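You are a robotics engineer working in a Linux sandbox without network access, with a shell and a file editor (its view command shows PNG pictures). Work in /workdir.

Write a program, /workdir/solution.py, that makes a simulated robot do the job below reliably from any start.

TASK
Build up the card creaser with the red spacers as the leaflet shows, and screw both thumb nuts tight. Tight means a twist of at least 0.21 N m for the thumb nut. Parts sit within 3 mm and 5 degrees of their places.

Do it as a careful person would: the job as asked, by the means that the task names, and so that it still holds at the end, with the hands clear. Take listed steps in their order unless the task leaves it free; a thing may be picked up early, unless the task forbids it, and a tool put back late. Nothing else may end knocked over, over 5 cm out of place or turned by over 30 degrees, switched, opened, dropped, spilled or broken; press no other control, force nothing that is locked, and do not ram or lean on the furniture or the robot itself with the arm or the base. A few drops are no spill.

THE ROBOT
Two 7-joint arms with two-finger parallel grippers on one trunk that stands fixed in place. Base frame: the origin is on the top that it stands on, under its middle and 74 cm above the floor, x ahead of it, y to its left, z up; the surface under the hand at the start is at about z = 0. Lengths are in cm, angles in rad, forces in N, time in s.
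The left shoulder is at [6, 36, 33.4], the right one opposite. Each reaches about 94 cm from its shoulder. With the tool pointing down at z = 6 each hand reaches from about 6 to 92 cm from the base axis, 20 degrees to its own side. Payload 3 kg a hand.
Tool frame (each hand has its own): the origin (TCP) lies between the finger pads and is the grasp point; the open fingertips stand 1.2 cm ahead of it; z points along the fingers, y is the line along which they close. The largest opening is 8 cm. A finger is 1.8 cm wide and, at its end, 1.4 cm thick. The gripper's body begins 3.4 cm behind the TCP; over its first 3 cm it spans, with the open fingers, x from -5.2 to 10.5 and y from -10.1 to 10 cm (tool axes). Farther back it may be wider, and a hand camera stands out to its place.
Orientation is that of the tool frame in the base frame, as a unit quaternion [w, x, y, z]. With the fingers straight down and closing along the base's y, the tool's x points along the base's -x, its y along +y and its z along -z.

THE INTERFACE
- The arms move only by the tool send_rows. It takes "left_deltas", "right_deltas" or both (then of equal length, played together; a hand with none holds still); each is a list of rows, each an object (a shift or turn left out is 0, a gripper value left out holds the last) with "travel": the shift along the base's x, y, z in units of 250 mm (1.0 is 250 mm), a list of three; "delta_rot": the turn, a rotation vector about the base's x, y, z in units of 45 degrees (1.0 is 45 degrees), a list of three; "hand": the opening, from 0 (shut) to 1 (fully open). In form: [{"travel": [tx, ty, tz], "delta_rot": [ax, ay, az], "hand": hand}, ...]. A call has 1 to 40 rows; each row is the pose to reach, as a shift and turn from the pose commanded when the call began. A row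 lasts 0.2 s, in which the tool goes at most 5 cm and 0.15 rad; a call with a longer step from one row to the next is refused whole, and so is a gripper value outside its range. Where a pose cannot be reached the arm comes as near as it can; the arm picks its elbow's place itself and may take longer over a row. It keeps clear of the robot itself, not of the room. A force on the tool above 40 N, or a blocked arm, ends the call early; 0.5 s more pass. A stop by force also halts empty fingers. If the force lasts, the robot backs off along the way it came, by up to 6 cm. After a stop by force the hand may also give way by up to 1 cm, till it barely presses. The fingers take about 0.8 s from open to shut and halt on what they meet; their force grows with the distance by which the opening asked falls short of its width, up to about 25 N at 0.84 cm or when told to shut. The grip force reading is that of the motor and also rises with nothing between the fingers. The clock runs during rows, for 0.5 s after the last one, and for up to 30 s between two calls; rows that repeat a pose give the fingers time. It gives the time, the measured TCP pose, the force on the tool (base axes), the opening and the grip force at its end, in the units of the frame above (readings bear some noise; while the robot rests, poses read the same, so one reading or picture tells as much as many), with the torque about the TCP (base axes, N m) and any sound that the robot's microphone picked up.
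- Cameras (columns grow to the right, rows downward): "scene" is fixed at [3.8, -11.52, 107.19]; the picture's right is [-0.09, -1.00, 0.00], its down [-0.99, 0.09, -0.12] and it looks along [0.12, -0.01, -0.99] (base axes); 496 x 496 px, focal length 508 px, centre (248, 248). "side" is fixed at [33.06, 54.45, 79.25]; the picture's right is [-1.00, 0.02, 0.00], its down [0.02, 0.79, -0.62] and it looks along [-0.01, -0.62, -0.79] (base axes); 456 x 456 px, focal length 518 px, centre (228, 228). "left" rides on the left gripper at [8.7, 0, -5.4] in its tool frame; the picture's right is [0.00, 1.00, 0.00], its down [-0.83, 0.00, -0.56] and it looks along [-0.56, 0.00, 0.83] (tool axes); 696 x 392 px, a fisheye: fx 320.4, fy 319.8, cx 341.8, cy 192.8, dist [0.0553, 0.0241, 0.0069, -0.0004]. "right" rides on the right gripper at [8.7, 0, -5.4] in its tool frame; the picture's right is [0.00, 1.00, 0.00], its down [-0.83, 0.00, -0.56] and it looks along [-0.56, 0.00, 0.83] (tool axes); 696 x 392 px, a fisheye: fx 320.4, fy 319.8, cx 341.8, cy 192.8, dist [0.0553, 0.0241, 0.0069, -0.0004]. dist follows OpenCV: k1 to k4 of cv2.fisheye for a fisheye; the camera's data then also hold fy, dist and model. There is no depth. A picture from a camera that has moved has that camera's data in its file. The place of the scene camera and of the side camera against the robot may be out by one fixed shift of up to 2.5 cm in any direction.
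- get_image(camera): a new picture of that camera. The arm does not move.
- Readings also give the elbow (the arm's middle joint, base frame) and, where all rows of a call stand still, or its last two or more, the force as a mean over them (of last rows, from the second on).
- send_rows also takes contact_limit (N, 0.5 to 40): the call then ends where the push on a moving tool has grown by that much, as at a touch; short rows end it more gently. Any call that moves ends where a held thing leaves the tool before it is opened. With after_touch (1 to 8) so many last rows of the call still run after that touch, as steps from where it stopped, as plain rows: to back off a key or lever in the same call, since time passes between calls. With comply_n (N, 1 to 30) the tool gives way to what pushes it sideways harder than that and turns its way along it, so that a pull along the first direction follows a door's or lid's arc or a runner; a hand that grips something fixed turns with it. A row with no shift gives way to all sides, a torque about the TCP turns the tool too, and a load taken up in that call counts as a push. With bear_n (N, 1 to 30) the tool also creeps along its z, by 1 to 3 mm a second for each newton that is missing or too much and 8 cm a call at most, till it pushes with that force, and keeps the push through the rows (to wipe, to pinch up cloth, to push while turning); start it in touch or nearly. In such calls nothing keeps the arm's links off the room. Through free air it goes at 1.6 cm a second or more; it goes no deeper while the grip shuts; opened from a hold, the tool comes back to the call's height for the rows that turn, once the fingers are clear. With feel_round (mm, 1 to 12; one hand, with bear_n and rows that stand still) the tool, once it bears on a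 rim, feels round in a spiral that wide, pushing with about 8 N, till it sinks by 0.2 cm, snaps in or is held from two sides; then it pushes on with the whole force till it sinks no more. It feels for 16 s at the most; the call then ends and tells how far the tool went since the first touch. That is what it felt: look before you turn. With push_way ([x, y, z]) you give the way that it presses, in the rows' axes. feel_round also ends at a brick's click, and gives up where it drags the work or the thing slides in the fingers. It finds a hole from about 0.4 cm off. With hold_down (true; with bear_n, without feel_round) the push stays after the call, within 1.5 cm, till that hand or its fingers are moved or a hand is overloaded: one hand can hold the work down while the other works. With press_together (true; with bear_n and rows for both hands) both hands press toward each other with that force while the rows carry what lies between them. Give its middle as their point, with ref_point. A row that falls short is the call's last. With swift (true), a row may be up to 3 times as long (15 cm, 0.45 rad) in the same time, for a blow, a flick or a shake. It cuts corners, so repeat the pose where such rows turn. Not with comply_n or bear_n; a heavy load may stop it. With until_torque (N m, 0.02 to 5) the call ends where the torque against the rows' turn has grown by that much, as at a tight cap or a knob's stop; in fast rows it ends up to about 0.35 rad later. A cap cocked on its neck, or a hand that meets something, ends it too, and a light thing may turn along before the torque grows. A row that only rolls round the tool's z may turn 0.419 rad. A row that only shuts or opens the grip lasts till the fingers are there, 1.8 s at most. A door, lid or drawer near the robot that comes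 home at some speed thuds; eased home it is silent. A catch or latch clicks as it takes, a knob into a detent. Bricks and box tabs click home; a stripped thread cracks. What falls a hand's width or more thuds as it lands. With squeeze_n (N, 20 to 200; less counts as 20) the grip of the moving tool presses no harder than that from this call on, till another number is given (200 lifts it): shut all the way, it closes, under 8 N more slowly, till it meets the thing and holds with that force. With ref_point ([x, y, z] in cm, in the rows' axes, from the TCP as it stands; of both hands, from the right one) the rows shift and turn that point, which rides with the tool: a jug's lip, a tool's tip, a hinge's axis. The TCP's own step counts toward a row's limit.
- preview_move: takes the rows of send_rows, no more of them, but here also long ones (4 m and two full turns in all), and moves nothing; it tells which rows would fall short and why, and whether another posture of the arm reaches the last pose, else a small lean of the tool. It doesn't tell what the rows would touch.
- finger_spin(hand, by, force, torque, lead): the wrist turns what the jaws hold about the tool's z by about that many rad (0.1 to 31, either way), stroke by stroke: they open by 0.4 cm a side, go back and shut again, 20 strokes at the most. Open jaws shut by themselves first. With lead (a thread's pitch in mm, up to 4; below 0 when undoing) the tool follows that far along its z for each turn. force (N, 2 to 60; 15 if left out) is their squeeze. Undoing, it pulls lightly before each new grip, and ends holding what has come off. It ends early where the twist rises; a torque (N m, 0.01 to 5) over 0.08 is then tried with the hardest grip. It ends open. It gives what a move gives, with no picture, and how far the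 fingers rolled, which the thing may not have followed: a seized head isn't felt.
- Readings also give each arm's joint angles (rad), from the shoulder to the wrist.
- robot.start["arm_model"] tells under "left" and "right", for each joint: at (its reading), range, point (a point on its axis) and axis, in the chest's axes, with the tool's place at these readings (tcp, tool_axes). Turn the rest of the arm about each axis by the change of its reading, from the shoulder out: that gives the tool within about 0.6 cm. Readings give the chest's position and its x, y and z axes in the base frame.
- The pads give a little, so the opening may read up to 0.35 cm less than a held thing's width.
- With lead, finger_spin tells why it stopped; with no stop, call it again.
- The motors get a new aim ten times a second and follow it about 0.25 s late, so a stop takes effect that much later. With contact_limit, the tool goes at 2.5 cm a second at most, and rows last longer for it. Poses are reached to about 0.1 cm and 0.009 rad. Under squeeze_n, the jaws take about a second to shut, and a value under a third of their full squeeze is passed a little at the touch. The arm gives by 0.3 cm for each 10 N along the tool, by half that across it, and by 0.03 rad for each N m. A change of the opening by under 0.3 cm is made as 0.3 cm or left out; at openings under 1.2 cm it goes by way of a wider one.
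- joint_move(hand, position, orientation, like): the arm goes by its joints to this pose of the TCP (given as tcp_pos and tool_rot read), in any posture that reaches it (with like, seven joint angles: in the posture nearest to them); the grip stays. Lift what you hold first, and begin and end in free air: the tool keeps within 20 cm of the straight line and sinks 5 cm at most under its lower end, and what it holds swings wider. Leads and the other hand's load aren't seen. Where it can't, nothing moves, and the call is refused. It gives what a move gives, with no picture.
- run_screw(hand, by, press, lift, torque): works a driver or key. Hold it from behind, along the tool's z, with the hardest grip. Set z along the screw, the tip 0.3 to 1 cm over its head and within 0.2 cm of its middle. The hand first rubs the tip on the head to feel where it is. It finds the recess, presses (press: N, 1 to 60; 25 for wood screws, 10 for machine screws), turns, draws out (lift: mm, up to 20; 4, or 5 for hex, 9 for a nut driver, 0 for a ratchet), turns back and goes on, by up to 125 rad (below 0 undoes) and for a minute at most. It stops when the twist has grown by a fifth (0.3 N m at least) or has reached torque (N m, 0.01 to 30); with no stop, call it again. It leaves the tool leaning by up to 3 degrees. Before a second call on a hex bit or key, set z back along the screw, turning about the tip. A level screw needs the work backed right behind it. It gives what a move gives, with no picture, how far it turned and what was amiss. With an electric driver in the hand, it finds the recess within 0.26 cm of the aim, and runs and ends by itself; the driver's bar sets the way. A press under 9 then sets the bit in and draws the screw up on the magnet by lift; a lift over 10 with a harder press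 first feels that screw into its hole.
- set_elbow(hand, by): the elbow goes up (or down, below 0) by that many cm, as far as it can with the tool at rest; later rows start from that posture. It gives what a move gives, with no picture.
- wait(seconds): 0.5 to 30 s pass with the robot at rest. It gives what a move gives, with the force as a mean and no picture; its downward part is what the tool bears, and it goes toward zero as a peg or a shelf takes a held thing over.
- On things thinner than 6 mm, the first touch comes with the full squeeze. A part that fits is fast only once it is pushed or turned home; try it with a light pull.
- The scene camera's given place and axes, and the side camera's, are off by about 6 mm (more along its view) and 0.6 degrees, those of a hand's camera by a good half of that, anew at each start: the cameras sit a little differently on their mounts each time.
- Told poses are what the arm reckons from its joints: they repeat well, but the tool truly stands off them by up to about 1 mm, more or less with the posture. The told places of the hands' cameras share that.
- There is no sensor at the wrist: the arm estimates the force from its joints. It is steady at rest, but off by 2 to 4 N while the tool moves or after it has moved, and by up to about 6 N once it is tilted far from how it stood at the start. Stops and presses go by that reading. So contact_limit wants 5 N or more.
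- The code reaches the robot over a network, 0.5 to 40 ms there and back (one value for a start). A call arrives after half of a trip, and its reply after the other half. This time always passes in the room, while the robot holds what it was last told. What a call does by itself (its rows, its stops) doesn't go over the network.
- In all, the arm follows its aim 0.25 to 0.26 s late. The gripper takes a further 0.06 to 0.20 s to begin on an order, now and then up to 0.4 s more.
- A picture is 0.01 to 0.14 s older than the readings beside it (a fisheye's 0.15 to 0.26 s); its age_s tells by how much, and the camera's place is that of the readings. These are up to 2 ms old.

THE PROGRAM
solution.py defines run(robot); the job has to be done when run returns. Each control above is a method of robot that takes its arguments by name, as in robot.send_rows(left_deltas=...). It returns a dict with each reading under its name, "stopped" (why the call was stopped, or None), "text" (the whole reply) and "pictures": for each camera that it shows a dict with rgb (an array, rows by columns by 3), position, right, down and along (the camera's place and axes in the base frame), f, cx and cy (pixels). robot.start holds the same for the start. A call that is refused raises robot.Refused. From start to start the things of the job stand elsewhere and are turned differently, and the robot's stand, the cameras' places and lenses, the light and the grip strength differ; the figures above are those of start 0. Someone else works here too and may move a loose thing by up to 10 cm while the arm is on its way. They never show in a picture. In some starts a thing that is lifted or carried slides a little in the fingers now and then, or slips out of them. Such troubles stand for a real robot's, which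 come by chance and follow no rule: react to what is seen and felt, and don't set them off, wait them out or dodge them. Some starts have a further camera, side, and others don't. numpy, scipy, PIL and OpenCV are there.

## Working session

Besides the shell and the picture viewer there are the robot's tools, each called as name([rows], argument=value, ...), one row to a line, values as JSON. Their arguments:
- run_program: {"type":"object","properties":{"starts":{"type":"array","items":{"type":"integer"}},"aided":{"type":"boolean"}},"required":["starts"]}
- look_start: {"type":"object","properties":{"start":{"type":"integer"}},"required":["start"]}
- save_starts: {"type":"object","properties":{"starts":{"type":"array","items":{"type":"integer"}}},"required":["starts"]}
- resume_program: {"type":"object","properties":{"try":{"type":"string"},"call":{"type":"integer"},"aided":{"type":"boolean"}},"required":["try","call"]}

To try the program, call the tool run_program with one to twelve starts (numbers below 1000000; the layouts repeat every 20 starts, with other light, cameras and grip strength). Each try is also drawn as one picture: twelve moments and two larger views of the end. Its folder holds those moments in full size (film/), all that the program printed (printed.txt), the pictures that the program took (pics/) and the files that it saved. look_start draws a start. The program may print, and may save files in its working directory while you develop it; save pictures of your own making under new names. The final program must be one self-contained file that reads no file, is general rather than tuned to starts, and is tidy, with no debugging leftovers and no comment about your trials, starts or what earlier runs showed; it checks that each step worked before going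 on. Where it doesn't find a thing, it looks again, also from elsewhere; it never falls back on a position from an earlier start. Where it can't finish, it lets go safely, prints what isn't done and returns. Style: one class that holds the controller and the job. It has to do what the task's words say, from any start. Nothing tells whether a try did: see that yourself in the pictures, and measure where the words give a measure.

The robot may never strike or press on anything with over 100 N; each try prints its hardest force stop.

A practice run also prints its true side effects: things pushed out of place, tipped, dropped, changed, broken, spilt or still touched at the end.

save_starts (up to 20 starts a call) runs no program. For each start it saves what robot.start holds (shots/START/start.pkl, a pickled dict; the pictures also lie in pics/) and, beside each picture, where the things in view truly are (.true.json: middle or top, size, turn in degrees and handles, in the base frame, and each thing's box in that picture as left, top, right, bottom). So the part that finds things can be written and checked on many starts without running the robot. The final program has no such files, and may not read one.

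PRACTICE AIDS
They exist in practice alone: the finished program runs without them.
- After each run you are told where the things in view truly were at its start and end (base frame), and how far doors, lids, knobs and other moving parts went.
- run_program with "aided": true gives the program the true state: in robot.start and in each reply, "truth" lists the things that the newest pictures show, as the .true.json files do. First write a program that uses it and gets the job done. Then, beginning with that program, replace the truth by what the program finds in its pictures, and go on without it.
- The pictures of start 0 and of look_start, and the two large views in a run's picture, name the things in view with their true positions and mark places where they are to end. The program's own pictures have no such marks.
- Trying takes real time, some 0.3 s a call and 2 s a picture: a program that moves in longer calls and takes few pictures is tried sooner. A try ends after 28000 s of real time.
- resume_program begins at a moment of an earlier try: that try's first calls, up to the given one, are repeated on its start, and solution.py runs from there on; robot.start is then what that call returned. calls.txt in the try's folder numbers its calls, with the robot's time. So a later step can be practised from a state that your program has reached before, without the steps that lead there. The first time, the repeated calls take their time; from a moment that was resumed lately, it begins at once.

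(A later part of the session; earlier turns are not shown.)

```bash
cd /workdir && cat src/40_job.py
```

```text
    # ---------------------------------------------------------------- handling parts

    def approach(self, way):
        """Takes the tool to where it looks at a grip from, or sets a part down from."""
        self.make_way_for(way.hand)
        try:
            self.travel(way.hand, way.place - APPROACH * way.axes[:, 2], way.axes, way.joints)
        except Setback:
            self.turned_down.append(way)
            raise

    def lower(self, way, place, axes, step=0.4):
        """Feels its way from there to the table, if the robot agrees, and returns how far it fell short."""
        if "every row is in reach" not in self.preview(way.hand, self.rows(way.hand, place, axes, step)):
            self.turned_down.append(way)
            raise Setback(f"the {way.hand} hand cannot get down to {np.round(place)}")
        for _ in range(2):
            self.move(way.hand, place, axes, step, contact_limit=8)
            short = np.linalg.norm(self.pose(way.hand)[0] - place)
            if short < 0.25:
                break
        return short

    def back_off(self, hand):
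        place, axes = self.commanded[hand]
        self.move(hand, place - APPROACH * axes[:, 2], step=1.5)

    def check_hold(self):
        """Makes sure that the jaws still stand at the width of the part that they took."""
        if abs(self.opening(self.held.hand) - self.held.width) > WIDTH_SLACK:
            raise self.loss()

    def take(self, part, grip):
        """Closes the jaws on a part and notes how it sits between them."""
        hand, self.last_kind = grip.hand, part.kind
        loose = 0 if self.upright(part) else 0.1
        turns = [loose, loose, 0.1 if part.kind == "bridge" else loose]
        self.set_jaws(hand, grip.opening)
        self.approach(grip)
        far = self.look(hand)
        shifts = [(x, y, 0) for x in (0, 0.5, -0.5) for y in (0, 0.5, -0.5)]
        seen = self.seek(far, part, [0.3, 0.3, loose * (abs(part.axes[2, 2]) > 0.1), *turns], shifts)
        if seen.merit < CLOSE_MERIT:
            self.in_doubt = True
            self.turned_down.append(grip)
            self.phantoms.append(part.centre)
            raise Setback(f"the {part.kind} is no longer where it was")
        turn = self.turn(UP, (self.bearing(seen) - self.bearing(part) + np.pi / 2) % np.pi - np.pi / 2)
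        short = self.lower(grip, seen.centre + turn @ (grip.place - part.centre), turn @ grip.axes)
        self.in_doubt = True
        near = self.look(hand)
        seen = self.fit([far, near], seen, [0.2, 0.2, 0.1, *turns], (6, 3, 2))
        agreement = max(seen.agreement[1], self.fit([near], seen, [0.2, 0.2, 0.2, *turns], (6, 3, 2)).agreement[0])
        if short > 0.25 or agreement < 0.4:
            self.turned_down.append(grip)
            self.back_off(hand)
            raise Setback(f"the {part.kind} is not between the fingers")
        self.set_jaws(hand, 0)
        view = self.look(hand)
        if abs(self.opening(hand) - grip.width) > WIDTH_SLACK:
            self.turned_down.append(grip)
            self.set_jaws(hand, grip.opening)
            self.back_off(hand)
            raise Setback(f"the jaws did not close on the {part.kind}")
        place, axes = self.pose(hand)
        turn = self.turn(UP, grip.skew)
        seen.centre, seen.axes = place + axes @ ((turn @ (seen.centre - place)) @ axes * [1, 0, 1]), turn @ seen.axes
        gripped = self.fit([view], seen, [0.1, 0.1, loose, *turns], (6, 3, 2))
        self.held = Record(kind=part.kind, hand=hand, centre=((seen.centre + gripped.centre) / 2 - place) @ axes,
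                           axes=axes.T @ gripped.axes, width=grip.width, agreement=gripped.agreement[0])
        self.parts = [other for other in self.parts if other is not part]
        self.in_doubt = False

    def inspect_hold(self):
        """Looks whether the held part has slid in the fingers, and notes where it is now."""
        held = self.held
        view = self.look(held.hand)
        self.check_hold()
        place, axes = self.pose(held.hand)
        expected = Record(kind=held.kind, centre=place + axes @ held.centre, axes=axes @ held.axes)
        seen = self.fit([view], expected, [0, 0.05, 0.2, 0, 0.1, 0], (6, 3, 2), axes)
        slide = (seen.centre - expected.centre) @ axes
        if (np.linalg.norm(slide) > 0.2 or abs(slide[2]) > 0.08 or np.abs(seen.axes - expected.axes).max() > 0.025
                or seen.agreement[0] < 0.8 * held.agreement):
            shifts = [(x, 0, z) for x in (0, 0.35, -0.35) for z in (0, 0.3, 0.6, 0.9, -0.3)]
            seen = self.seek(view, expected, IN_PADS, shifts, axes)
            held.centre, held.axes = (seen.centre - place) @ axes, axes.T @ seen.axes

    def let_go(self):
        held, self.held = self.held, None
        self.set_jaws(held.hand, held.width + JAW_PLAY)

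    def set_down(self):
        """Eases the held part down onto a free spot and looks where it has come to rest."""
        self.inspect_hold()
        way, moved = self.open_spot()
        self.approach(way)
        self.lower(way, way.place + 0.6 * UP, way.axes)
        self.lower(way, way.place, way.axes, step=0.08)
        self.check_hold()
        self.let_go()
        self.parts.append(moved)
        self.back_off(way.hand)
        shifts = [(x, y, 0) for x in np.linspace(-1.8, 1.8, 7) for y in (0, 0.6, -0.6)]
        turning = 0.1 * (moved.kind == "bridge" or not self.upright(moved))
        seen = self.seek(self.look(way.hand), moved, [0.3, 0.3, 0, 0, 0, turning], shifts, self.turn(UP, way.yaw))
        if seen.merit < CLOSE_MERIT:
            self.in_doubt = True
            raise Setback(f"the {moved.kind} is not where it was put")
        moved.centre, moved.axes = seen.centre, seen.axes

    def bring_out(self, part, grip):
        """Moves a part that lies awkwardly to an open spot, and turns it toward standing as it should."""
        self.take(part, grip)
        self.back_off(grip.hand)
        self.set_down()

    def push_out(self, push):
        """Comes down behind a part with one finger of the open hand, and pushes it gently toward the open."""
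        self.set_jaws(push.hand, WIDEST)
        self.approach(push)
        blocked = (self.lower(push, push.place, push.axes) > 0.25
                   or self.move(push.hand, push.place + push.stroke, step=0.4, contact_limit=8))
        self.turned_down = self.turned_down + [push] if blocked else []
        self.back_off(push.hand)

    def clear_tight_spots(self):
        """Brings out the parts that the growing stacks would shut in, and those that the robot barely gets at."""
        for part in list(self.parts):
            if (part.kind == "short spacer" or len(self.turned_down) > 2 or self.over(part, self.next_seat())
                    or self.ready(part, finished=True)):
                continue
            later = self.awkward_grip(part, finished=True)
            if later is None or later.gap < AMPLE_GAP:
                now = self.awkward_grip(part)
                if now is not None and (later is None or later.guard <= later.gap or now.gap > later.gap + 0.05):
                    self.bring_out(part, now)

    def fetch(self, seat):
        """Takes hold of a part for a seat from straight above, first freeing or turning one if need be."""
        for _ in range(4):
            parts = [part for part in self.parts if part.kind == seat.kind]
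            parts = [part for part in parts if self.over(part, seat)] or parts
            ways = [(part, grip) for part in parts if self.stance(part.kind, part.axes[2, 2]) == STANDING
                    for grip in self.grips(part, self.fitters(seat.sides))[:1]]
            if ways:
                part, grip = max(ways, key=lambda way: min(way[1].gap, 0.8)
                                 - 0.05 * np.linalg.norm(way[0].centre - seat.centre))
                self.take(part, grip)
                return part
            ways = [(part, grip) for part in parts for grip in [self.awkward_grip(part)] if grip is not None]
            if not ways:
                self.in_doubt = True
                self.phantoms += [part.centre for part in parts]
                push = next(filter(None, map(self.best_push, parts)), None)
                if push is not None:
                    self.push_out(push)
                    raise Setback(f"a {seat.kind} was hemmed in and had to be pushed")
                self.turned_down = []
                raise Setback(f"no hand gets at a {seat.kind}" if parts else f"no {seat.kind} is to be seen")
            self.bring_out(*max(ways, key=lambda way: way[1].score))
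        raise Setback(f"no {seat.kind} can be taken from above")

    @staticmethod
    def over(part, seat):
        return np.linalg.norm((part.centre - seat.centre)[:2]) < 0.6

    # ---------------------------------------------------------------- building

    def seated_pose(self, seat):
        """The tool's pose with the held part on its seat."""
        held = self.held
        axes = self.fitting_axes(held.hand)
        axes = self.levelled(axes @ held.axes) @ held.axes.T
        if seat.kind == "bridge":
            skew = self.heading(seat.axes[:, 0]) - self.heading(axes @ held.axes[:, 0])
            axes = self.turn(UP, (skew + np.pi / 2) % np.pi - np.pi / 2) @ axes
        return seat.centre + self.aim(held.hand, seat) - axes @ held.centre, axes

    def aim(self, hand, seat):
        return np.mean([self.aims[hand, side] for side in seat.sides], 0)

    def start_thread(self, hand):
        """Turns the held nut a little while bearing on the stud, and tells by a light pull whether it has caught."""
        rows = [{"delta_rot": [0, 0, -k / 8]} for k in range(1, 9)]
        self.call("send_rows", **{hand + "_deltas": rows}, bear_n=4)
        self.commanded[hand] = self.pose(hand)
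        return self.move(hand, self.pose(hand)[0] + 0.6 * UP, step=0.06, contact_limit=7) is not None

    def thread_on(self, seat):
        """Lowers the held part onto its shaft as far as the gripper can follow, trying round about if it is blocked."""
        hand = self.held.hand
        foot = seat.centre[2] - KINDS[seat.kind].height / 2
        place, axes = self.seated_pose(seat)
        self.travel(hand, place + (SHAFT_TIP + 2 - foot) * UP, axes)
        for nudge in NUDGES:
            self.inspect_hold()
            if abs(self.level_tilt(self.held.axes)) > (0.04 if seat.kind == "nut" else 0.15):
                raise Setback(f"the {seat.kind} has turned in the fingers")
            place, axes = self.seated_pose(seat)
            place = place + axes[:, :2] @ nudge
            self.swing_to(hand, self.joints(hand), place + (SHAFT_TIP + 1 - foot) * UP, axes)
            lowest = SHAFT_TIP + 0.5 + HAND_BOXES[0, 5] + 7 * abs(axes[2, 0])
            self.move(hand, np.r_[place[:2], max(place[2], lowest)], step=0.13, contact_limit=FITTING_PUSH)
            self.check_hold()
            reached = foot + self.pose(hand)[0][2] - place[2]
            slid_on = reached < max(foot + 0.35, SHAFT_SHOULDER - 0.5)
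            if slid_on if seat.kind != "nut" else not slid_on and self.start_thread(hand):
                return
            self.move(hand, place + (SHAFT_TIP + 1.5 - foot) * UP, step=0.5, contact_limit=15)
            if slid_on:
                self.held.axes = self.held.axes * [1, -1, -1]
                raise Setback("the nut slides over the thread, so it is upside down")
        raise Setback(f"the {seat.kind} does not go on its shaft")

    def rise(self, hand):
        """Takes the tool straight up, clear of the shafts."""
        place = self.commanded[hand][0]
        self.move(hand, np.r_[place[:2], max(place[2], SHAFT_TIP + 5)], step=1.5)

    def inspect_seat(self, hand, seat):
        """Looks at a seat from two sides, and gives the part that is on it or is stuck above it, if there is one."""
        expected = seat.centre + self.aim(hand, seat)
        self.make_way_for(hand)
        views = []
        for axes in self.turn(UP, SIDE[hand] * np.radians([0, -90, 90])) @ self.fitting_axes(hand):
            if len(views) < 2:
                with suppress(Refusal):
                    self.travel(hand, expected * [1, 1, 0] + (SHAFT_TIP + 5) * UP, axes)
                    views.append(self.look(hand))
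        if not views:
            raise Setback(f"the seat of the {seat.kind} cannot be looked at")
        foot = seat.centre[2] - KINDS[seat.kind].height / 2
        guesses = [Record(kind=seat.kind, centre=expected + lift * UP, axes=seat.axes)
                   for lift in (0, 0.4, SHAFT_SHOULDER - foot, SHAFT_TIP - foot) if lift >= 0]
        fits = [self.fit(views, guess, [0.1, 0.1, 0.2, 0, 0, 0], (6, 3, 2)) for guess in guesses]
        for part in fits:
            part.merit = np.mean([self.merit(view, part) for view in views])
            part.seated = abs(part.centre[2] - expected[2]) < 0.4
        best = max(fits, key=lambda part: part.merit + 0.1 * part.seated)
        return best if best.merit > SEAT_MERIT else None

    def lean_on_nut(self, hand, seat):
        """Turns a nut in slow strokes that are long enough for the pads to slide over its ribs."""
        place = seat.centre + self.aim(hand, seat) + (KINDS["nut"].grip - KINDS["nut"].height / 2) * UP
        for start in (0.6, 0.45, 0.3):
            axes = self.turn(UP, start) @ self.fitting_axes(hand)
            self.move(hand, place, axes)
            self.set_jaws(hand, 0)
            self.move(hand, place, self.turn(UP, -THREAD.stroke) @ axes, roll=0.05, contact_limit=20)
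            self.set_jaws(hand, 2 * KINDS["nut"].radius + JAW_PLAY)

    def tighten(self, hand, seat):
        """Runs a nut down to the end of its thread, leans on it, and makes sure that it then takes the twist."""
        rolled, leant = 0.0, False
        for _ in range(9):
            reply = self.call("finger_spin", hand=hand, by=float(np.clip(THREAD.roll - rolled, 3, 18)),
                              lead=THREAD.pitch_mm, torque=THREAD.twist, force=THREAD.squeeze)
            self.commanded[hand] = self.pose(hand)
            rolled += reply.get("fingers rolled", 0)
            stiff = "twist" in (reply["stopped"] or "")
            if stiff and leant:
                return
            if stiff or rolled > THREAD.roll - 1:
                self.lean_on_nut(hand, seat)
                leant = True
        raise Setback("the nut does not get tight")

    def fill(self, seat):
        """Puts a part on its seat and makes sure that it is there."""
        part = self.fetch(seat)
        hand = self.held.hand
        if not (seat.kind == "nut" and self.over(part, seat) and self.start_thread(hand)):
            self.back_off(hand)
            self.thread_on(seat)
        self.in_doubt = True
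        try:
            if seat.kind == "nut":
                self.held = None
                self.tighten(hand, seat)
        finally:
            self.held = None
            self.set_jaws(hand, max(self.opening(hand), 2 * KINDS[seat.kind].radius + JAW_PLAY))
            self.rise(hand)
        part = self.inspect_seat(hand, seat)
        if part is None or not part.seated:
            raise Setback(f"the {seat.kind} is not on its seat")
        seat.filled, self.in_doubt = True, False

    def next_seat(self):
        return next((seat for seat in self.seats if not seat.filled), None)

    def take_stock(self):
        """Finds out how things stand, at the start and after a setback: on the table, and on the next seat."""
        started = bool(self.seats)
        self.park()
        self.survey()
        seat = self.next_seat()
        if started and seat is not None and seat.kind in self.missing():
            part = self.inspect_seat(self.fitters(seat.sides)[0], seat)
            if part is not None and part.seated and seat.kind != "nut":
                seat.filled = True
            elif part is not None:
                self.parts.append(part)
        self.in_doubt = False
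        self.clear_tight_spots()

    def recover(self):
        """Frees the hand after a setback: a part that is still held is stood on the table."""
        if self.held is not None:
            self.set_down()

    def withdraw(self):
        """Leaves the hands empty and clear. A part without a free spot is lowered where it is and let go."""
        try:
            self.recover()
        except Setback:
            if self.held is not None:
                hand = self.held.hand
                with suppress(Setback):
                    self.move(hand, self.pose(hand)[0] * [1, 1, 0], step=0.5, contact_limit=8)
                    self.let_go()
                    self.back_off(hand)
        with suppress(Setback):
            self.park()

    def build(self):
        while self.setbacks < TRIES and not (self.seats and self.seats[-1].filled):
            try:
                self.recover()
                if self.in_doubt:
                    self.take_stock()
                self.fill(self.next_seat())
                self.setbacks = 0
            except Setback as setback:
                print(f"Setback: {setback}.")
                self.setbacks += 1
        self.withdraw()
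        undone = [seat.kind for seat in self.seats if not seat.filled]
        if undone or not self.seats:
            print("Not done:", ", ".join(undone) or "anything")
        else:
            print("The creaser is built and both nuts are tight.")


def run(robot):
    CreaserBuilder(robot).build()
```

View /workdir/runs/072_start271/film.png

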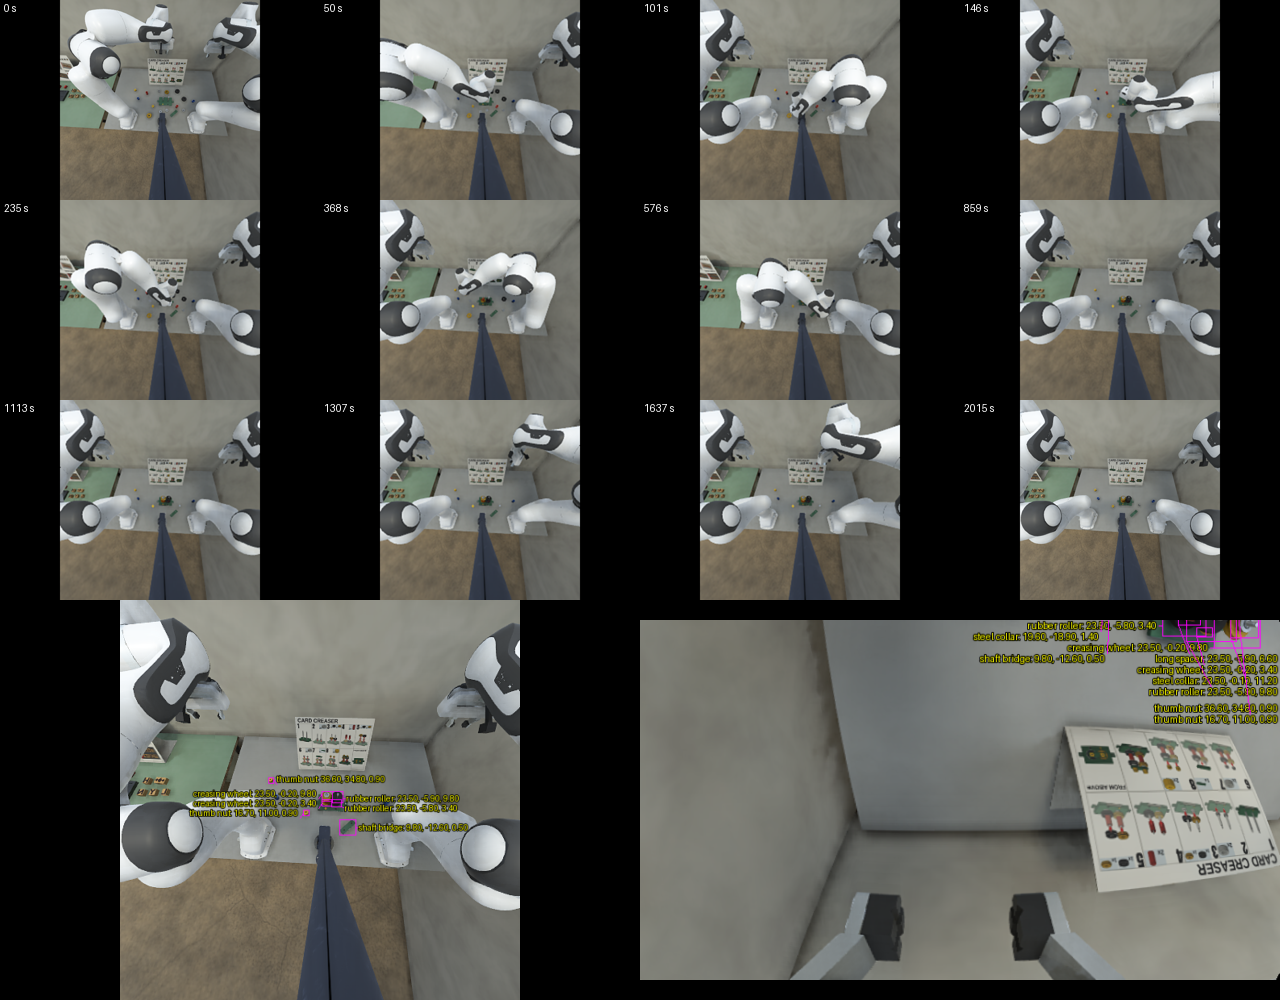

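```bash
cd /workdir && cat src/25_find.py && cat src/00_head.py
```

```text
    def find_leaflet(self, views):
        """The middle and the heading of the leaflet's foot: a long straight step from table to paper."""
        plans = [self.plan_view(view, "steel", 0) for view in views]
        step = np.r_[-np.ones(4), 0, np.ones(4)][:, None] / 4
        rises = [np.clip(cv2.filter2D(plan, -1, step), -0.1, 0.15) * covered for plan, covered in plans]
        rise = (np.sum(rises, 0) / np.maximum(2, np.sum([covered for _, covered in plans], 0))).astype(np.float32)
        span = np.arange(-LEAFLET.half_width, LEAFLET.half_width, CELL)
        best = Record(score=0.03, foot=None)
        for yaw in np.radians(np.arange(-30, 30.1, 1)):
            line = np.zeros((len(span) + 1, len(span) + 1), np.float32)
            cells = np.rint(np.outer([-np.sin(yaw), np.cos(yaw)], span) / CELL).astype(int) + len(span) // 2
            np.add.at(line, tuple(cells), 1 / len(span))
            scores = cv2.filter2D(rise, -1, line, borderType=cv2.BORDER_CONSTANT)
            scores[GRID[..., 0] < self.base.centre[0] + 2 * PLATE[0]] = 0
            if scores.max() > best.score:
                foot = GRID[np.unravel_index(scores.argmax(), scores.shape)]
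                best = Record(score=scores.max(), foot=np.r_[foot, 0], axes=self.turn(UP, yaw))
        return None if best.foot is None else best

    def on_open_table(self, point):
        """Whether a loose part could lie here: in the work area, not in the robot, a shaft or the leaflet."""
        trunk = self.trunk_balls()
        depth, along, _ = (point - self.leaflet.foot) @ self.leaflet.axes
        return (np.linalg.norm(point - self.base.centre) < WORK_RADIUS
                and np.min(np.linalg.norm(trunk[:, :3] - point, axis=1) - trunk[:, 3]) > 0
                and min(np.linalg.norm((point - self.shaft(side))[:2]) for side in (0, 1)) > 2
                and depth < (-0.8 if abs(along) < LEAFLET.half_width + 3 else 7))

    def candidates(self, views, kind, lying=False, propped=False):
        """Parts of a kind that the pictures suggest, each with how well its outline and colour bear it out."""
        shape = KINDS[kind]
        yaws = np.arange(12) * np.pi / 12
        if lying:
            middle, level, freedom = shape.radius, 1.5 * shape.radius, [0.3, 0.3, 0, 0, 0, 0.2]
            stencils = [self.stencil(shape.height / 2 + 0.15, shape.radius, yaw) for yaw in yaws]
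        elif kind == "bridge":
            middle, level, freedom = shape.height / 2, shape.height, [0.3, 0.3, 0, 0, 0, 0.2]
            stencils = [self.stencil(shape.reach, shape.radius, yaw) for yaw in yaws]
        else:
            middle, level, freedom = shape.height / 2, shape.height, [0.3, 0.3, 0, 0, 0, 0]
            stencils = [self.stencil(shape.rim, shape.rim, 0, shape.bore)]
        threshold, doubt = STEEL_DOUBTS if shape.colour == "steel" else COLOUR_DOUBTS
        if propped:
            level, freedom, threshold = level + 0.6, ANY_POSE, 0.6 * threshold
        found = []
        for place, number in self.peaks(views, shape.colour, level, stencils, threshold):
            centre = np.r_[place, self.floor(place) + middle]
            if len(found) < (12 if propped else 24) and self.on_open_table(centre):
                headings = self.turn(UP, yaws[number] + np.arange(3 if lying else 1) * np.pi / 3)
                guesses = [Record(kind=kind, centre=centre, axes=axes)
                           for axes in headings @ self.turn([0, 1, 0], lying * np.pi / 2)]
                part = self.settle(views, self.propped_poses(guesses[0]) if propped else guesses, freedom)
                part.rank -= doubt * propped
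                found.append(part)
        return [part for part in found if self.part_balls(part)[:, 2].min() > 0 and self.on_open_table(part.centre)]

    def settle(self, views, guesses, freedom):
        """The best fit from some guesses. One that is neither bad nor good is shifted and turned while that helps."""
        part, gain = self.best_of(views, guesses, freedom), 1
        while gain > 0.02 and 0.3 < part.rank < 0.7:
            changes = [((x, y, 0), 0) for x, y in [(0.6, 0), (-0.6, 0), (0, 0.6), (0, -0.6)]] + [(0, 1.0), (0, -1.0)]
            guesses = [Record(kind=part.kind, centre=part.centre + shift, axes=self.turn(UP, yaw) @ part.axes)
                       for shift, yaw in changes]
            rival = self.best_of(views, guesses, freedom)
            gain = rival.rank - part.rank
            part = rival if gain > 0 else part
        if self.upright(part):
            part.axes = self.levelled(part.axes)
        return part

    def best_of(self, views, guesses, freedom):
        """The best fit from some guesses, with its merit in the best two pictures and its rank in most of them."""
        seeing = [view for view in views if self.inside(view, self.project(view, guesses[0].centre), 8)]
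        fits = [self.fit(seeing, guess, freedom, (2.5 * KINDS[guess.kind].radius, 3, 2)) for guess in guesses]
        for part in fits:
            merits = sorted([0] * len(views) + [self.merit(view, part) for view in seeing])
            part.merit, part.rank = np.mean(merits[-2:]), np.mean(merits[-2 * len(views) // 3:] + merits[-2:])
        return max(fits, key=lambda part: part.rank)

    def propped_poses(self, part):
        """How a part might rest that lies on top of another thing, or leans on it from any side."""
        poses = [Record(kind=part.kind, centre=part.centre + 1.5 * UP, axes=part.axes)]
        for angle in np.arange(6) * np.pi / 3:
            leant = Record(kind=part.kind, centre=part.centre * [1, 1, 0],
                           axes=self.turn([np.cos(angle), np.sin(angle), 0], 1.2 / KINDS[part.kind].reach) @ part.axes)
            leant.centre[2] = 0.45 - self.part_balls(leant)[:, 2].min()
            poses.append(leant)
        return poses

    def shaft(self, side):
        """The foot of the shaft at the yellow dot (0) or at the black dot (1)."""
        return self.base.centre + self.base.axes @ [0, SHAFT_Y * (1 - 2 * side), PLATE[2] / 2]

"""Builds up the card creaser as its leaflet shows and tightens both thumb nuts.

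Lengths are in cm, angles in rad and forces in N, all in the robot's base frame.
"""
from collections import namedtuple
from contextlib import suppress
from itertools import islice, product
from types import SimpleNamespace as Record

import cv2
import numpy as np
from scipy.optimize import least_squares
from scipy.spatial.transform import Rotation

# The leaflet's steps: what goes on the shaft at the yellow dot and on the one at the black dot.
STEPS = [("collar", "collar"), ("wheel", "roller"), ("spacer", "spacer"), ("wheel", "roller"),
         ("collar", "collar"), ("bridge",), ("nut", "nut")]

# Half the width between the jaws, half the length, height, radii of end face and bore, height of the grip, colour.
KINDS = {
    "collar": Record(radius=1.4, reach=1.4, height=1.2, rim=1.38, bore=0.76, grip=1.35, colour="steel"),
    "wheel": Record(radius=2.8, reach=2.8, height=1.6, rim=2.55, bore=0.76, grip=1.35, colour="yellow"),
    "roller": Record(radius=2.8, reach=2.8, height=1.6, rim=2.78, bore=0.76, grip=1.35, colour="black"),
    "spacer": Record(radius=1.3, reach=1.3, height=4.8, rim=1.29, bore=0.72, grip=4.2, colour="red"),
    "short spacer": Record(radius=1.3, reach=1.3, height=3.2, rim=1.29, bore=0.72, grip=2.6, colour="blue"),
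    "bridge": Record(radius=1.5, reach=4.7, height=1.0, rim=1.5, bore=0.46, grip=1.35, colour="green"),
    "nut": Record(radius=1.4, reach=1.4, height=1.8, rim=1.36, bore=0.42, grip=1.7, colour="yellow"),
}
# The turned parts' upper halves, as radius and height from the bore outward.
PROFILES = {
    "collar": [(0.72, 0.48), (0.84, 0.6), (1.34, 0.6), (1.4, 0.54)],
    "wheel": [(0.72, 0.68), (0.84, 0.8), (2.44, 0.8), (2.5, 0.74), (2.5, 0.21), (2.8, 0.01)],
    "roller": [(0.72, 0.68), (0.84, 0.8), (2.68, 0.8), (2.8, 0.68)],
    "spacer": [(0.72, 2.28), (0.84, 2.4), (1.24, 2.4), (1.3, 2.34)],
    "short spacer": [(0.72, 1.48), (0.84, 1.6), (1.24, 1.6), (1.3, 1.54)],
    "nut": [(0.4, 0.89), (0.41, 0.9), (1.3, 0.9), (1.36, 0.82)],
}
THREAD = Record(pitch_mm=1.25, roll=36, twist=0.26, squeeze=30, stroke=1.1)

# The creaser's base in its own frame: y runs from the black dot's shaft to the yellow dot's.
PLATE = np.array([4.905, 7.40, 1.4])
SHAFT_Y = 2.85
SHAFT_SHOULDER, SHAFT_TIP = 11.7, 13.6
DOT = Record(x=-3.895, radius=0.59)
SCREW = Record(y=8.67, z=0.72, radius=0.495)
LEAFLET = Record(half_width=21.0, height=26.5, lean=0.55)
# The walls behind the leaflet and to the right of the base, each in the form of a very large ball.
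WALL = Record(behind=20.0, right=64.0, radius=1000.0)
WORK_RADIUS = 60

# The gripper as boxes in the tool frame (x, y, z from and to): palm, motor, camera, camera stalk.
HAND_BOXES = np.array([[-2.2, 2.2, -10.2, 10.2, -10.5, -3.4], [-5.2, -2.0, -1.9, 1.9, -8.0, -4.1],
                       [6.6, 10.7, -1.9, 1.9, -7.6, -3.3], [2.0, 8.0, -0.8, 0.8, -10.0, -5.5]])
CORNERS = np.array([corner for box in HAND_BOXES for corner in product(*box.reshape(3, 2))])
PAD = Record(ahead=1.2, half_width=0.9)
# How far down a part's side the pads must reach: on a creasing wheel, past its ridge.
LEAST_BITE, WHEEL_BITE = 0.55, 1.05
# A finger's thickness, with the stretch of the tool's z over which it holds.
FINGER = [(1.4, -0.7, 1.2), (2.0, -2.0, -0.7), (2.6, -3.4, -2.0)]
# How much wider than a part the jaws open, how wide at most, and how far off its width they may read when shut.
JAW_PLAY, WIDEST, WIDTH_SLACK = 1.0, 8.0, 0.65
BRIDGE_HOLDS = [0, -1.5, 1.5, -3, 3]
# How far a fit may shift and turn a part: about the axes of the tool that holds it, and when it has fallen.
IN_PADS = [0.2, 0.05, 0.2, 0, 0.1, 0]
ANY_POSE = [0.3, 0.3, 0.3, 0.2, 0.2, 0.2]
APPROACH = 7.0
# How far the robot keeps a hand off the foot and the column of its own arm and of the other one.
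OWN_GUARD, OTHER_GUARD = (2.0, 1.8), (2.8, 4.2)
# What a search for a grip goes through: the tool's leans and number of headings, its shifts off a round part's middle
# and above the table, the elbow's swings, the jaws' offsets to one side and their skews against the bridge. pinch is
# how far short of a round part's widest place the pads may end, least the room to spare toward things and guards.
Search = namedtuple("Search", "tilts headings shifts lifts swings asides skews pinch least",
                    defaults=(np.radians([0, -20, -10, 12, 24, 35, 45]), 24, [0], [0], [0], [0], [0], 0, (0, 0)))
FROM_ABOVE = Search(tilts=[0.0], least=(0, 0.6))
FINE_SEARCH = Search(tilts=np.radians([0, -24, -21, -18, -14, -10, -5, 8, 16, 24, 32, 40, 45, 48, 51, 60]), headings=48,
                     shifts=[0, 0.45, -0.45, 0.7], lifts=[0, 0.25, 0.5], least=(0, -0.6))
WIDER_SEARCHES = [Search(), FINE_SEARCH, Search(swings=[0.5, -0.5, 1, -1])]
LAST_SEARCHES = [FINE_SEARCH._replace(least=(-0.25, -1.2), **more) for more in [
    {"swings": [0, 0.5, -0.5]},
    {"asides": [1, -1, 0.5, -0.5]},
    {"skews": [0.3, -0.3, 0.55, -0.55, 0.75, -0.75]},
    {"shifts": [1.15, -1.15, -1.3], "pinch": 0.5, "asides": [0, 1, -1, 0.5, -0.5]}]]
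AMPLE_GAP = 0.5
# A part that no grip gets at is pushed out with a fingertip: the search, the strokes, and the finger's distances
# from the part as it comes down.
PUSH_SEARCH = Search(tilts=np.radians([0, -22, -12, 12, 24, 35, 45]), shifts=[0, 0.6, -0.6],
                     swings=[0, 0.6, -0.6], least=(0, -0.6))
STROKES, STAND_OFFS = [3.0, 4.5, 6.0], [0.3, 1.0]
# The leans in which the tool sets a part down, and how far a part may lean then and still come to rest as meant.
RELEASE_TILTS, SAFE_LEAN = np.radians(np.arange(-27, 56)), np.radians(19)
# The ways in which a part can rest, the best first. Only a nut has a wrong way up: its thread does not catch then.
STANDING, LYING, UPSIDE_DOWN = range(3)
SIDE = {"left": 1, "right": -1}
UP = np.array([0.0, 0.0, 1.0])

# Poses of the left hand (x, y, z, yaw and tilt in degrees); the right hand takes their mirror images.
PARK = (37, 44, 46, 0, 0)
OPEN_AIR = (32, 8, 30, 0, 0)
LOOKOUTS = [(36, 24, 34, 0, 20), (26, 6, 34, -180, 10), (20, -8, 34, -90, 20)]
MORE_LOOKOUTS = [(13, -9, 34, -90, 10), (42, 2, 36, 0, 25), (40, 40, 34, -180, 5)]
# Places of the tool beside the base, in its own x and y, from which its camera still has the base in view.
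VIEW_SHIFTS = np.array([(0, 0), (6, 0), (0, 6), (0, -6), (6, 6), (6, -6), (12, 0), (6, 12), (6, -12)])

# The table as a grid of cells for plan views, and the least step in colour that counts as an edge.
CELL = 0.2
GRID = np.stack(np.meshgrid(np.arange(-6, 68, CELL), np.arange(-64, 64, CELL), indexing="ij"), -1)
EDGE_CONTRAST = 0.09
CREASE = 0.5
# From close by a glaring face draws the picture's edge in by the width of a chamfer, in pixels.
CHAMFER_SLACK = 2
# The least merit of a part in a survey, from close by and on its seat.
LEAST_MERIT, CLOSE_MERIT, SEAT_MERIT = 0.6, 0.5, 0.33
# The rank of a fallen part from which on it needs no further look.
SURE_RANK = 0.65
# The least answer to a stencil, and what is taken off the rank for a propped pose.
COLOUR_DOUBTS, STEEL_DOUBTS = (0.3, 0.03), (0.12, 0.09)

# Where to try a part next that does not go on its shaft, in the tool's x and y.
NUDGES = [(0, 0), (0, 0), (0.15, 0), (-0.15, 0), (0, 0.15), (0, -0.15), (0.3, 0), (-0.3, 0)]
FITTING_PUSH = 9
TRIES = 12


class Setback(Exception):
    """A step did not work out as planned."""
```

```bash
cd /workdir && awk 'NR>=380 && NR<=560' runs/072_start271/calls.txt | cut -c1-70 | paste - - - | column -t | head -80; ls runs/072_start271/pics | head -20
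```

```text
000_left.json
000_left.png
000_right.json
000_right.png
000_scene.json
000_scene.png
000_side.json
000_side.png
007_right.json
007_right.png
011_right.json
011_right.png
014_right.json
014_right.png
020_left.json
020_left.png
024_left.json
024_left.png
028_left.json
028_left.pngbash: column: command not found
```

```bash
cd /workdir && awk 'NR>=480 && NR<=620' runs/072_start271/calls.txt | cut -c1-50 | paste - - - - ; ls *.py | tr '\n' ' '; cat runs/072_start271/pics/007_right.json
```

```text
480 663.9 s wait	481 663.9 s get_image	482 665.9 s joint_move	483 666.9 s wait
484 667.0 s get_image	485 670.4 s joint_move	486 673.7 s joint_move	487 674.7 s wait
488 674.7 s get_image	489 679.6 s joint_move	490 681.2 s joint_move	491 682.9 s joint_move
492 684.5 s joint_move	493 685.5 s wait	494 685.5 s get_image	495 687.5 s joint_move
496 688.5 s wait	497 688.6 s get_image	498 692.0 s joint_move	499 695.3 s joint_move
500 696.3 s wait	501 696.3 s get_image	502 731.1 s joint_move	503 732.8 s joint_move
504 733.8 s wait	505 733.9 s get_image	506 737.7 s joint_move	507 738.8 s wait
508 738.8 s get_image	509 742.0 s joint_move	510 743.0 s wait	511 743.0 s get_image
512 745.2 s joint_move	513 747.3 s joint_move	514 748.9 s joint_move	515 750.0 s wait
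516 750.0 s get_image	517 753.9 s joint_move	518 754.9 s wait	519 755.0 s get_image
520 758.1 s joint_move	521 759.1 s wait	522 759.1 s get_image	523 790.1 s joint_move
524 791.2 s wait	525 791.2 s get_image	526 793.2 s joint_move	527 794.2 s wait
528 794.2 s get_image	529 797.7 s joint_move	530 801.0 s joint_move	531 802.0 s wait
532 802.0 s get_image	533 806.9 s joint_move	534 808.7 s joint_move	535 810.3 s joint_move
536 812.1 s joint_move	537 813.1 s wait	538 813.1 s get_image	539 815.1 s joint_move
540 816.2 s wait	541 816.2 s get_image	542 819.6 s joint_move	543 822.9 s joint_move
544 823.9 s wait	545 824.0 s get_image	546 858.8 s joint_move	547 860.4 s joint_move
548 861.5 s wait	549 861.5 s get_image	550 865.4 s joint_move	551 866.4 s wait
552 866.4 s get_image	553 869.6 s joint_move	554 870.6 s wait	555 870.6 s get_image
556 872.8 s joint_move	557 874.8 s joint_move	558 876.4 s joint_move	559 877.5 s wait
560 877.5 s get_image	561 881.3 s joint_move	562 882.4 s wait	563 882.4 s get_image
564 885.5 s joint_move	565 886.6 s wait	566 886.6 s get_image	567 917.6 s joint_move
568 918.6 s wait	569 918.7 s get_image	570 920.6 s joint_move	571 921.7 s wait
572 921.7 s get_image	573 925.1 s joint_move	574 928.4 s joint_move	575 929.5 s wait
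576 929.5 s get_image	577 934.3 s joint_move	578 936.0 s joint_move	579 937.8 s joint_move
580 939.5 s joint_move	581 940.5 s wait	582 940.6 s get_image	583 942.5 s joint_move
584 943.6 s wait	585 943.6 s get_image	586 947.0 s joint_move	587 950.3 s joint_move
588 951.3 s wait	589 951.4 s get_image	590 986.1 s joint_move	591 987.8 s joint_move
592 988.8 s wait	593 988.9 s get_image	594 992.7 s joint_move	595 993.8 s wait
596 993.8 s get_image	597 997.0 s joint_move	598 998.0 s wait	599 998.0 s get_image
600 1000.2 s joint_move	601 1002.1 s joint_move	602 1003.8 s joint_move	603 1004.8 s wait
604 1004.9 s get_image	605 1008.7 s joint_move	606 1009.7 s wait	607 1009.8 s get_image
608 1012.9 s joint_move	609 1014.0 s wait	610 1014.0 s get_image	611 1045.0 s joint_move
612 1046.0 s wait	613 1046.0 s get_image	614 1048.0 s joint_move	615 1049.0 s wait
616 1049.1 s get_image	617 1052.5 s joint_move	618 1055.8 s joint_move	619 1056.8 s wait
620 1056.9 s get_image			
basepos.py camlib.py core.py core_before13.py core_before21.py core_before32.py core_before33.py dev.py devlib.py devwrap.py dur.py ed1.py ed10.py ed11.py ed12.py ed13.py ed14.py ed15.py ed16.py ed17.py ed18.py ed19.py ed2.py ed20.py ed21.py ed22.py ed23.py ed24.py ed25.py ed26.py ed27.py ed28.py ed29.py ed3.py ed30.py ed31.py ed32.py ed33.py ed34.py ed35.py ed36.py ed37.py ed38.py ed39.py ed4.py ed40.py ed5.py ed6.py ed7.py ed8.py ed9.py exp1.py exp10.py exp11.py exp12.py exp13.py exp14.py exp2.py exp3.py exp4.py exp5.py exp6.py exp7.py exp8.py exp9.py fallback1.py final1.py final2.py final3.py final4.py final5.py final6.py final7.py fitplate.py kin.py mkcal.py mksurv.py mont.py off.py ov.py peek.py plantest.py prof.py rec.py respush.py solution.py t1.py t10.py t11.py t12.py t13.py t14.py t15.py t16.py t17.py t18.py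 t19.py t2.py t20.py t21.py t22.py t23.py t24.py t25.py t26.py t27.py t28.py t29.py t3.py t30.py t31.py t32.py t33.py t34.py t35.py t36.py t37.py t38.py t39.py t4.py t40.py t41.py t42.py t43.py t44.py t45.py t46.py t47.py t48.py t49.py t5.py t50.py t51.py t52.py t53.py t54.py t55.py t56.py t57.py t58.py t59.py t6.py t60.py t61.py t62.py t63.py t64.py t65.py t66.py t67.py t68.py t69.py t7.py t70.py t71.py t8.py t9.py tri.py truth.py vis.py {"position": [29.66, -24.1, 41.98], "right": [-0.0037, 1.0, 0.001], "down": [0.9684, 0.0033, 0.2496], "along": [0.2496, 0.0018, -0.9684], "f": 320.4, "cx": 341.8, "cy": 192.8, "fy": 319.8, "dist": [0.0553, 0.0241, 0.0069, -0.0004], "model": "fisheye", "age_s": 0.175}
```

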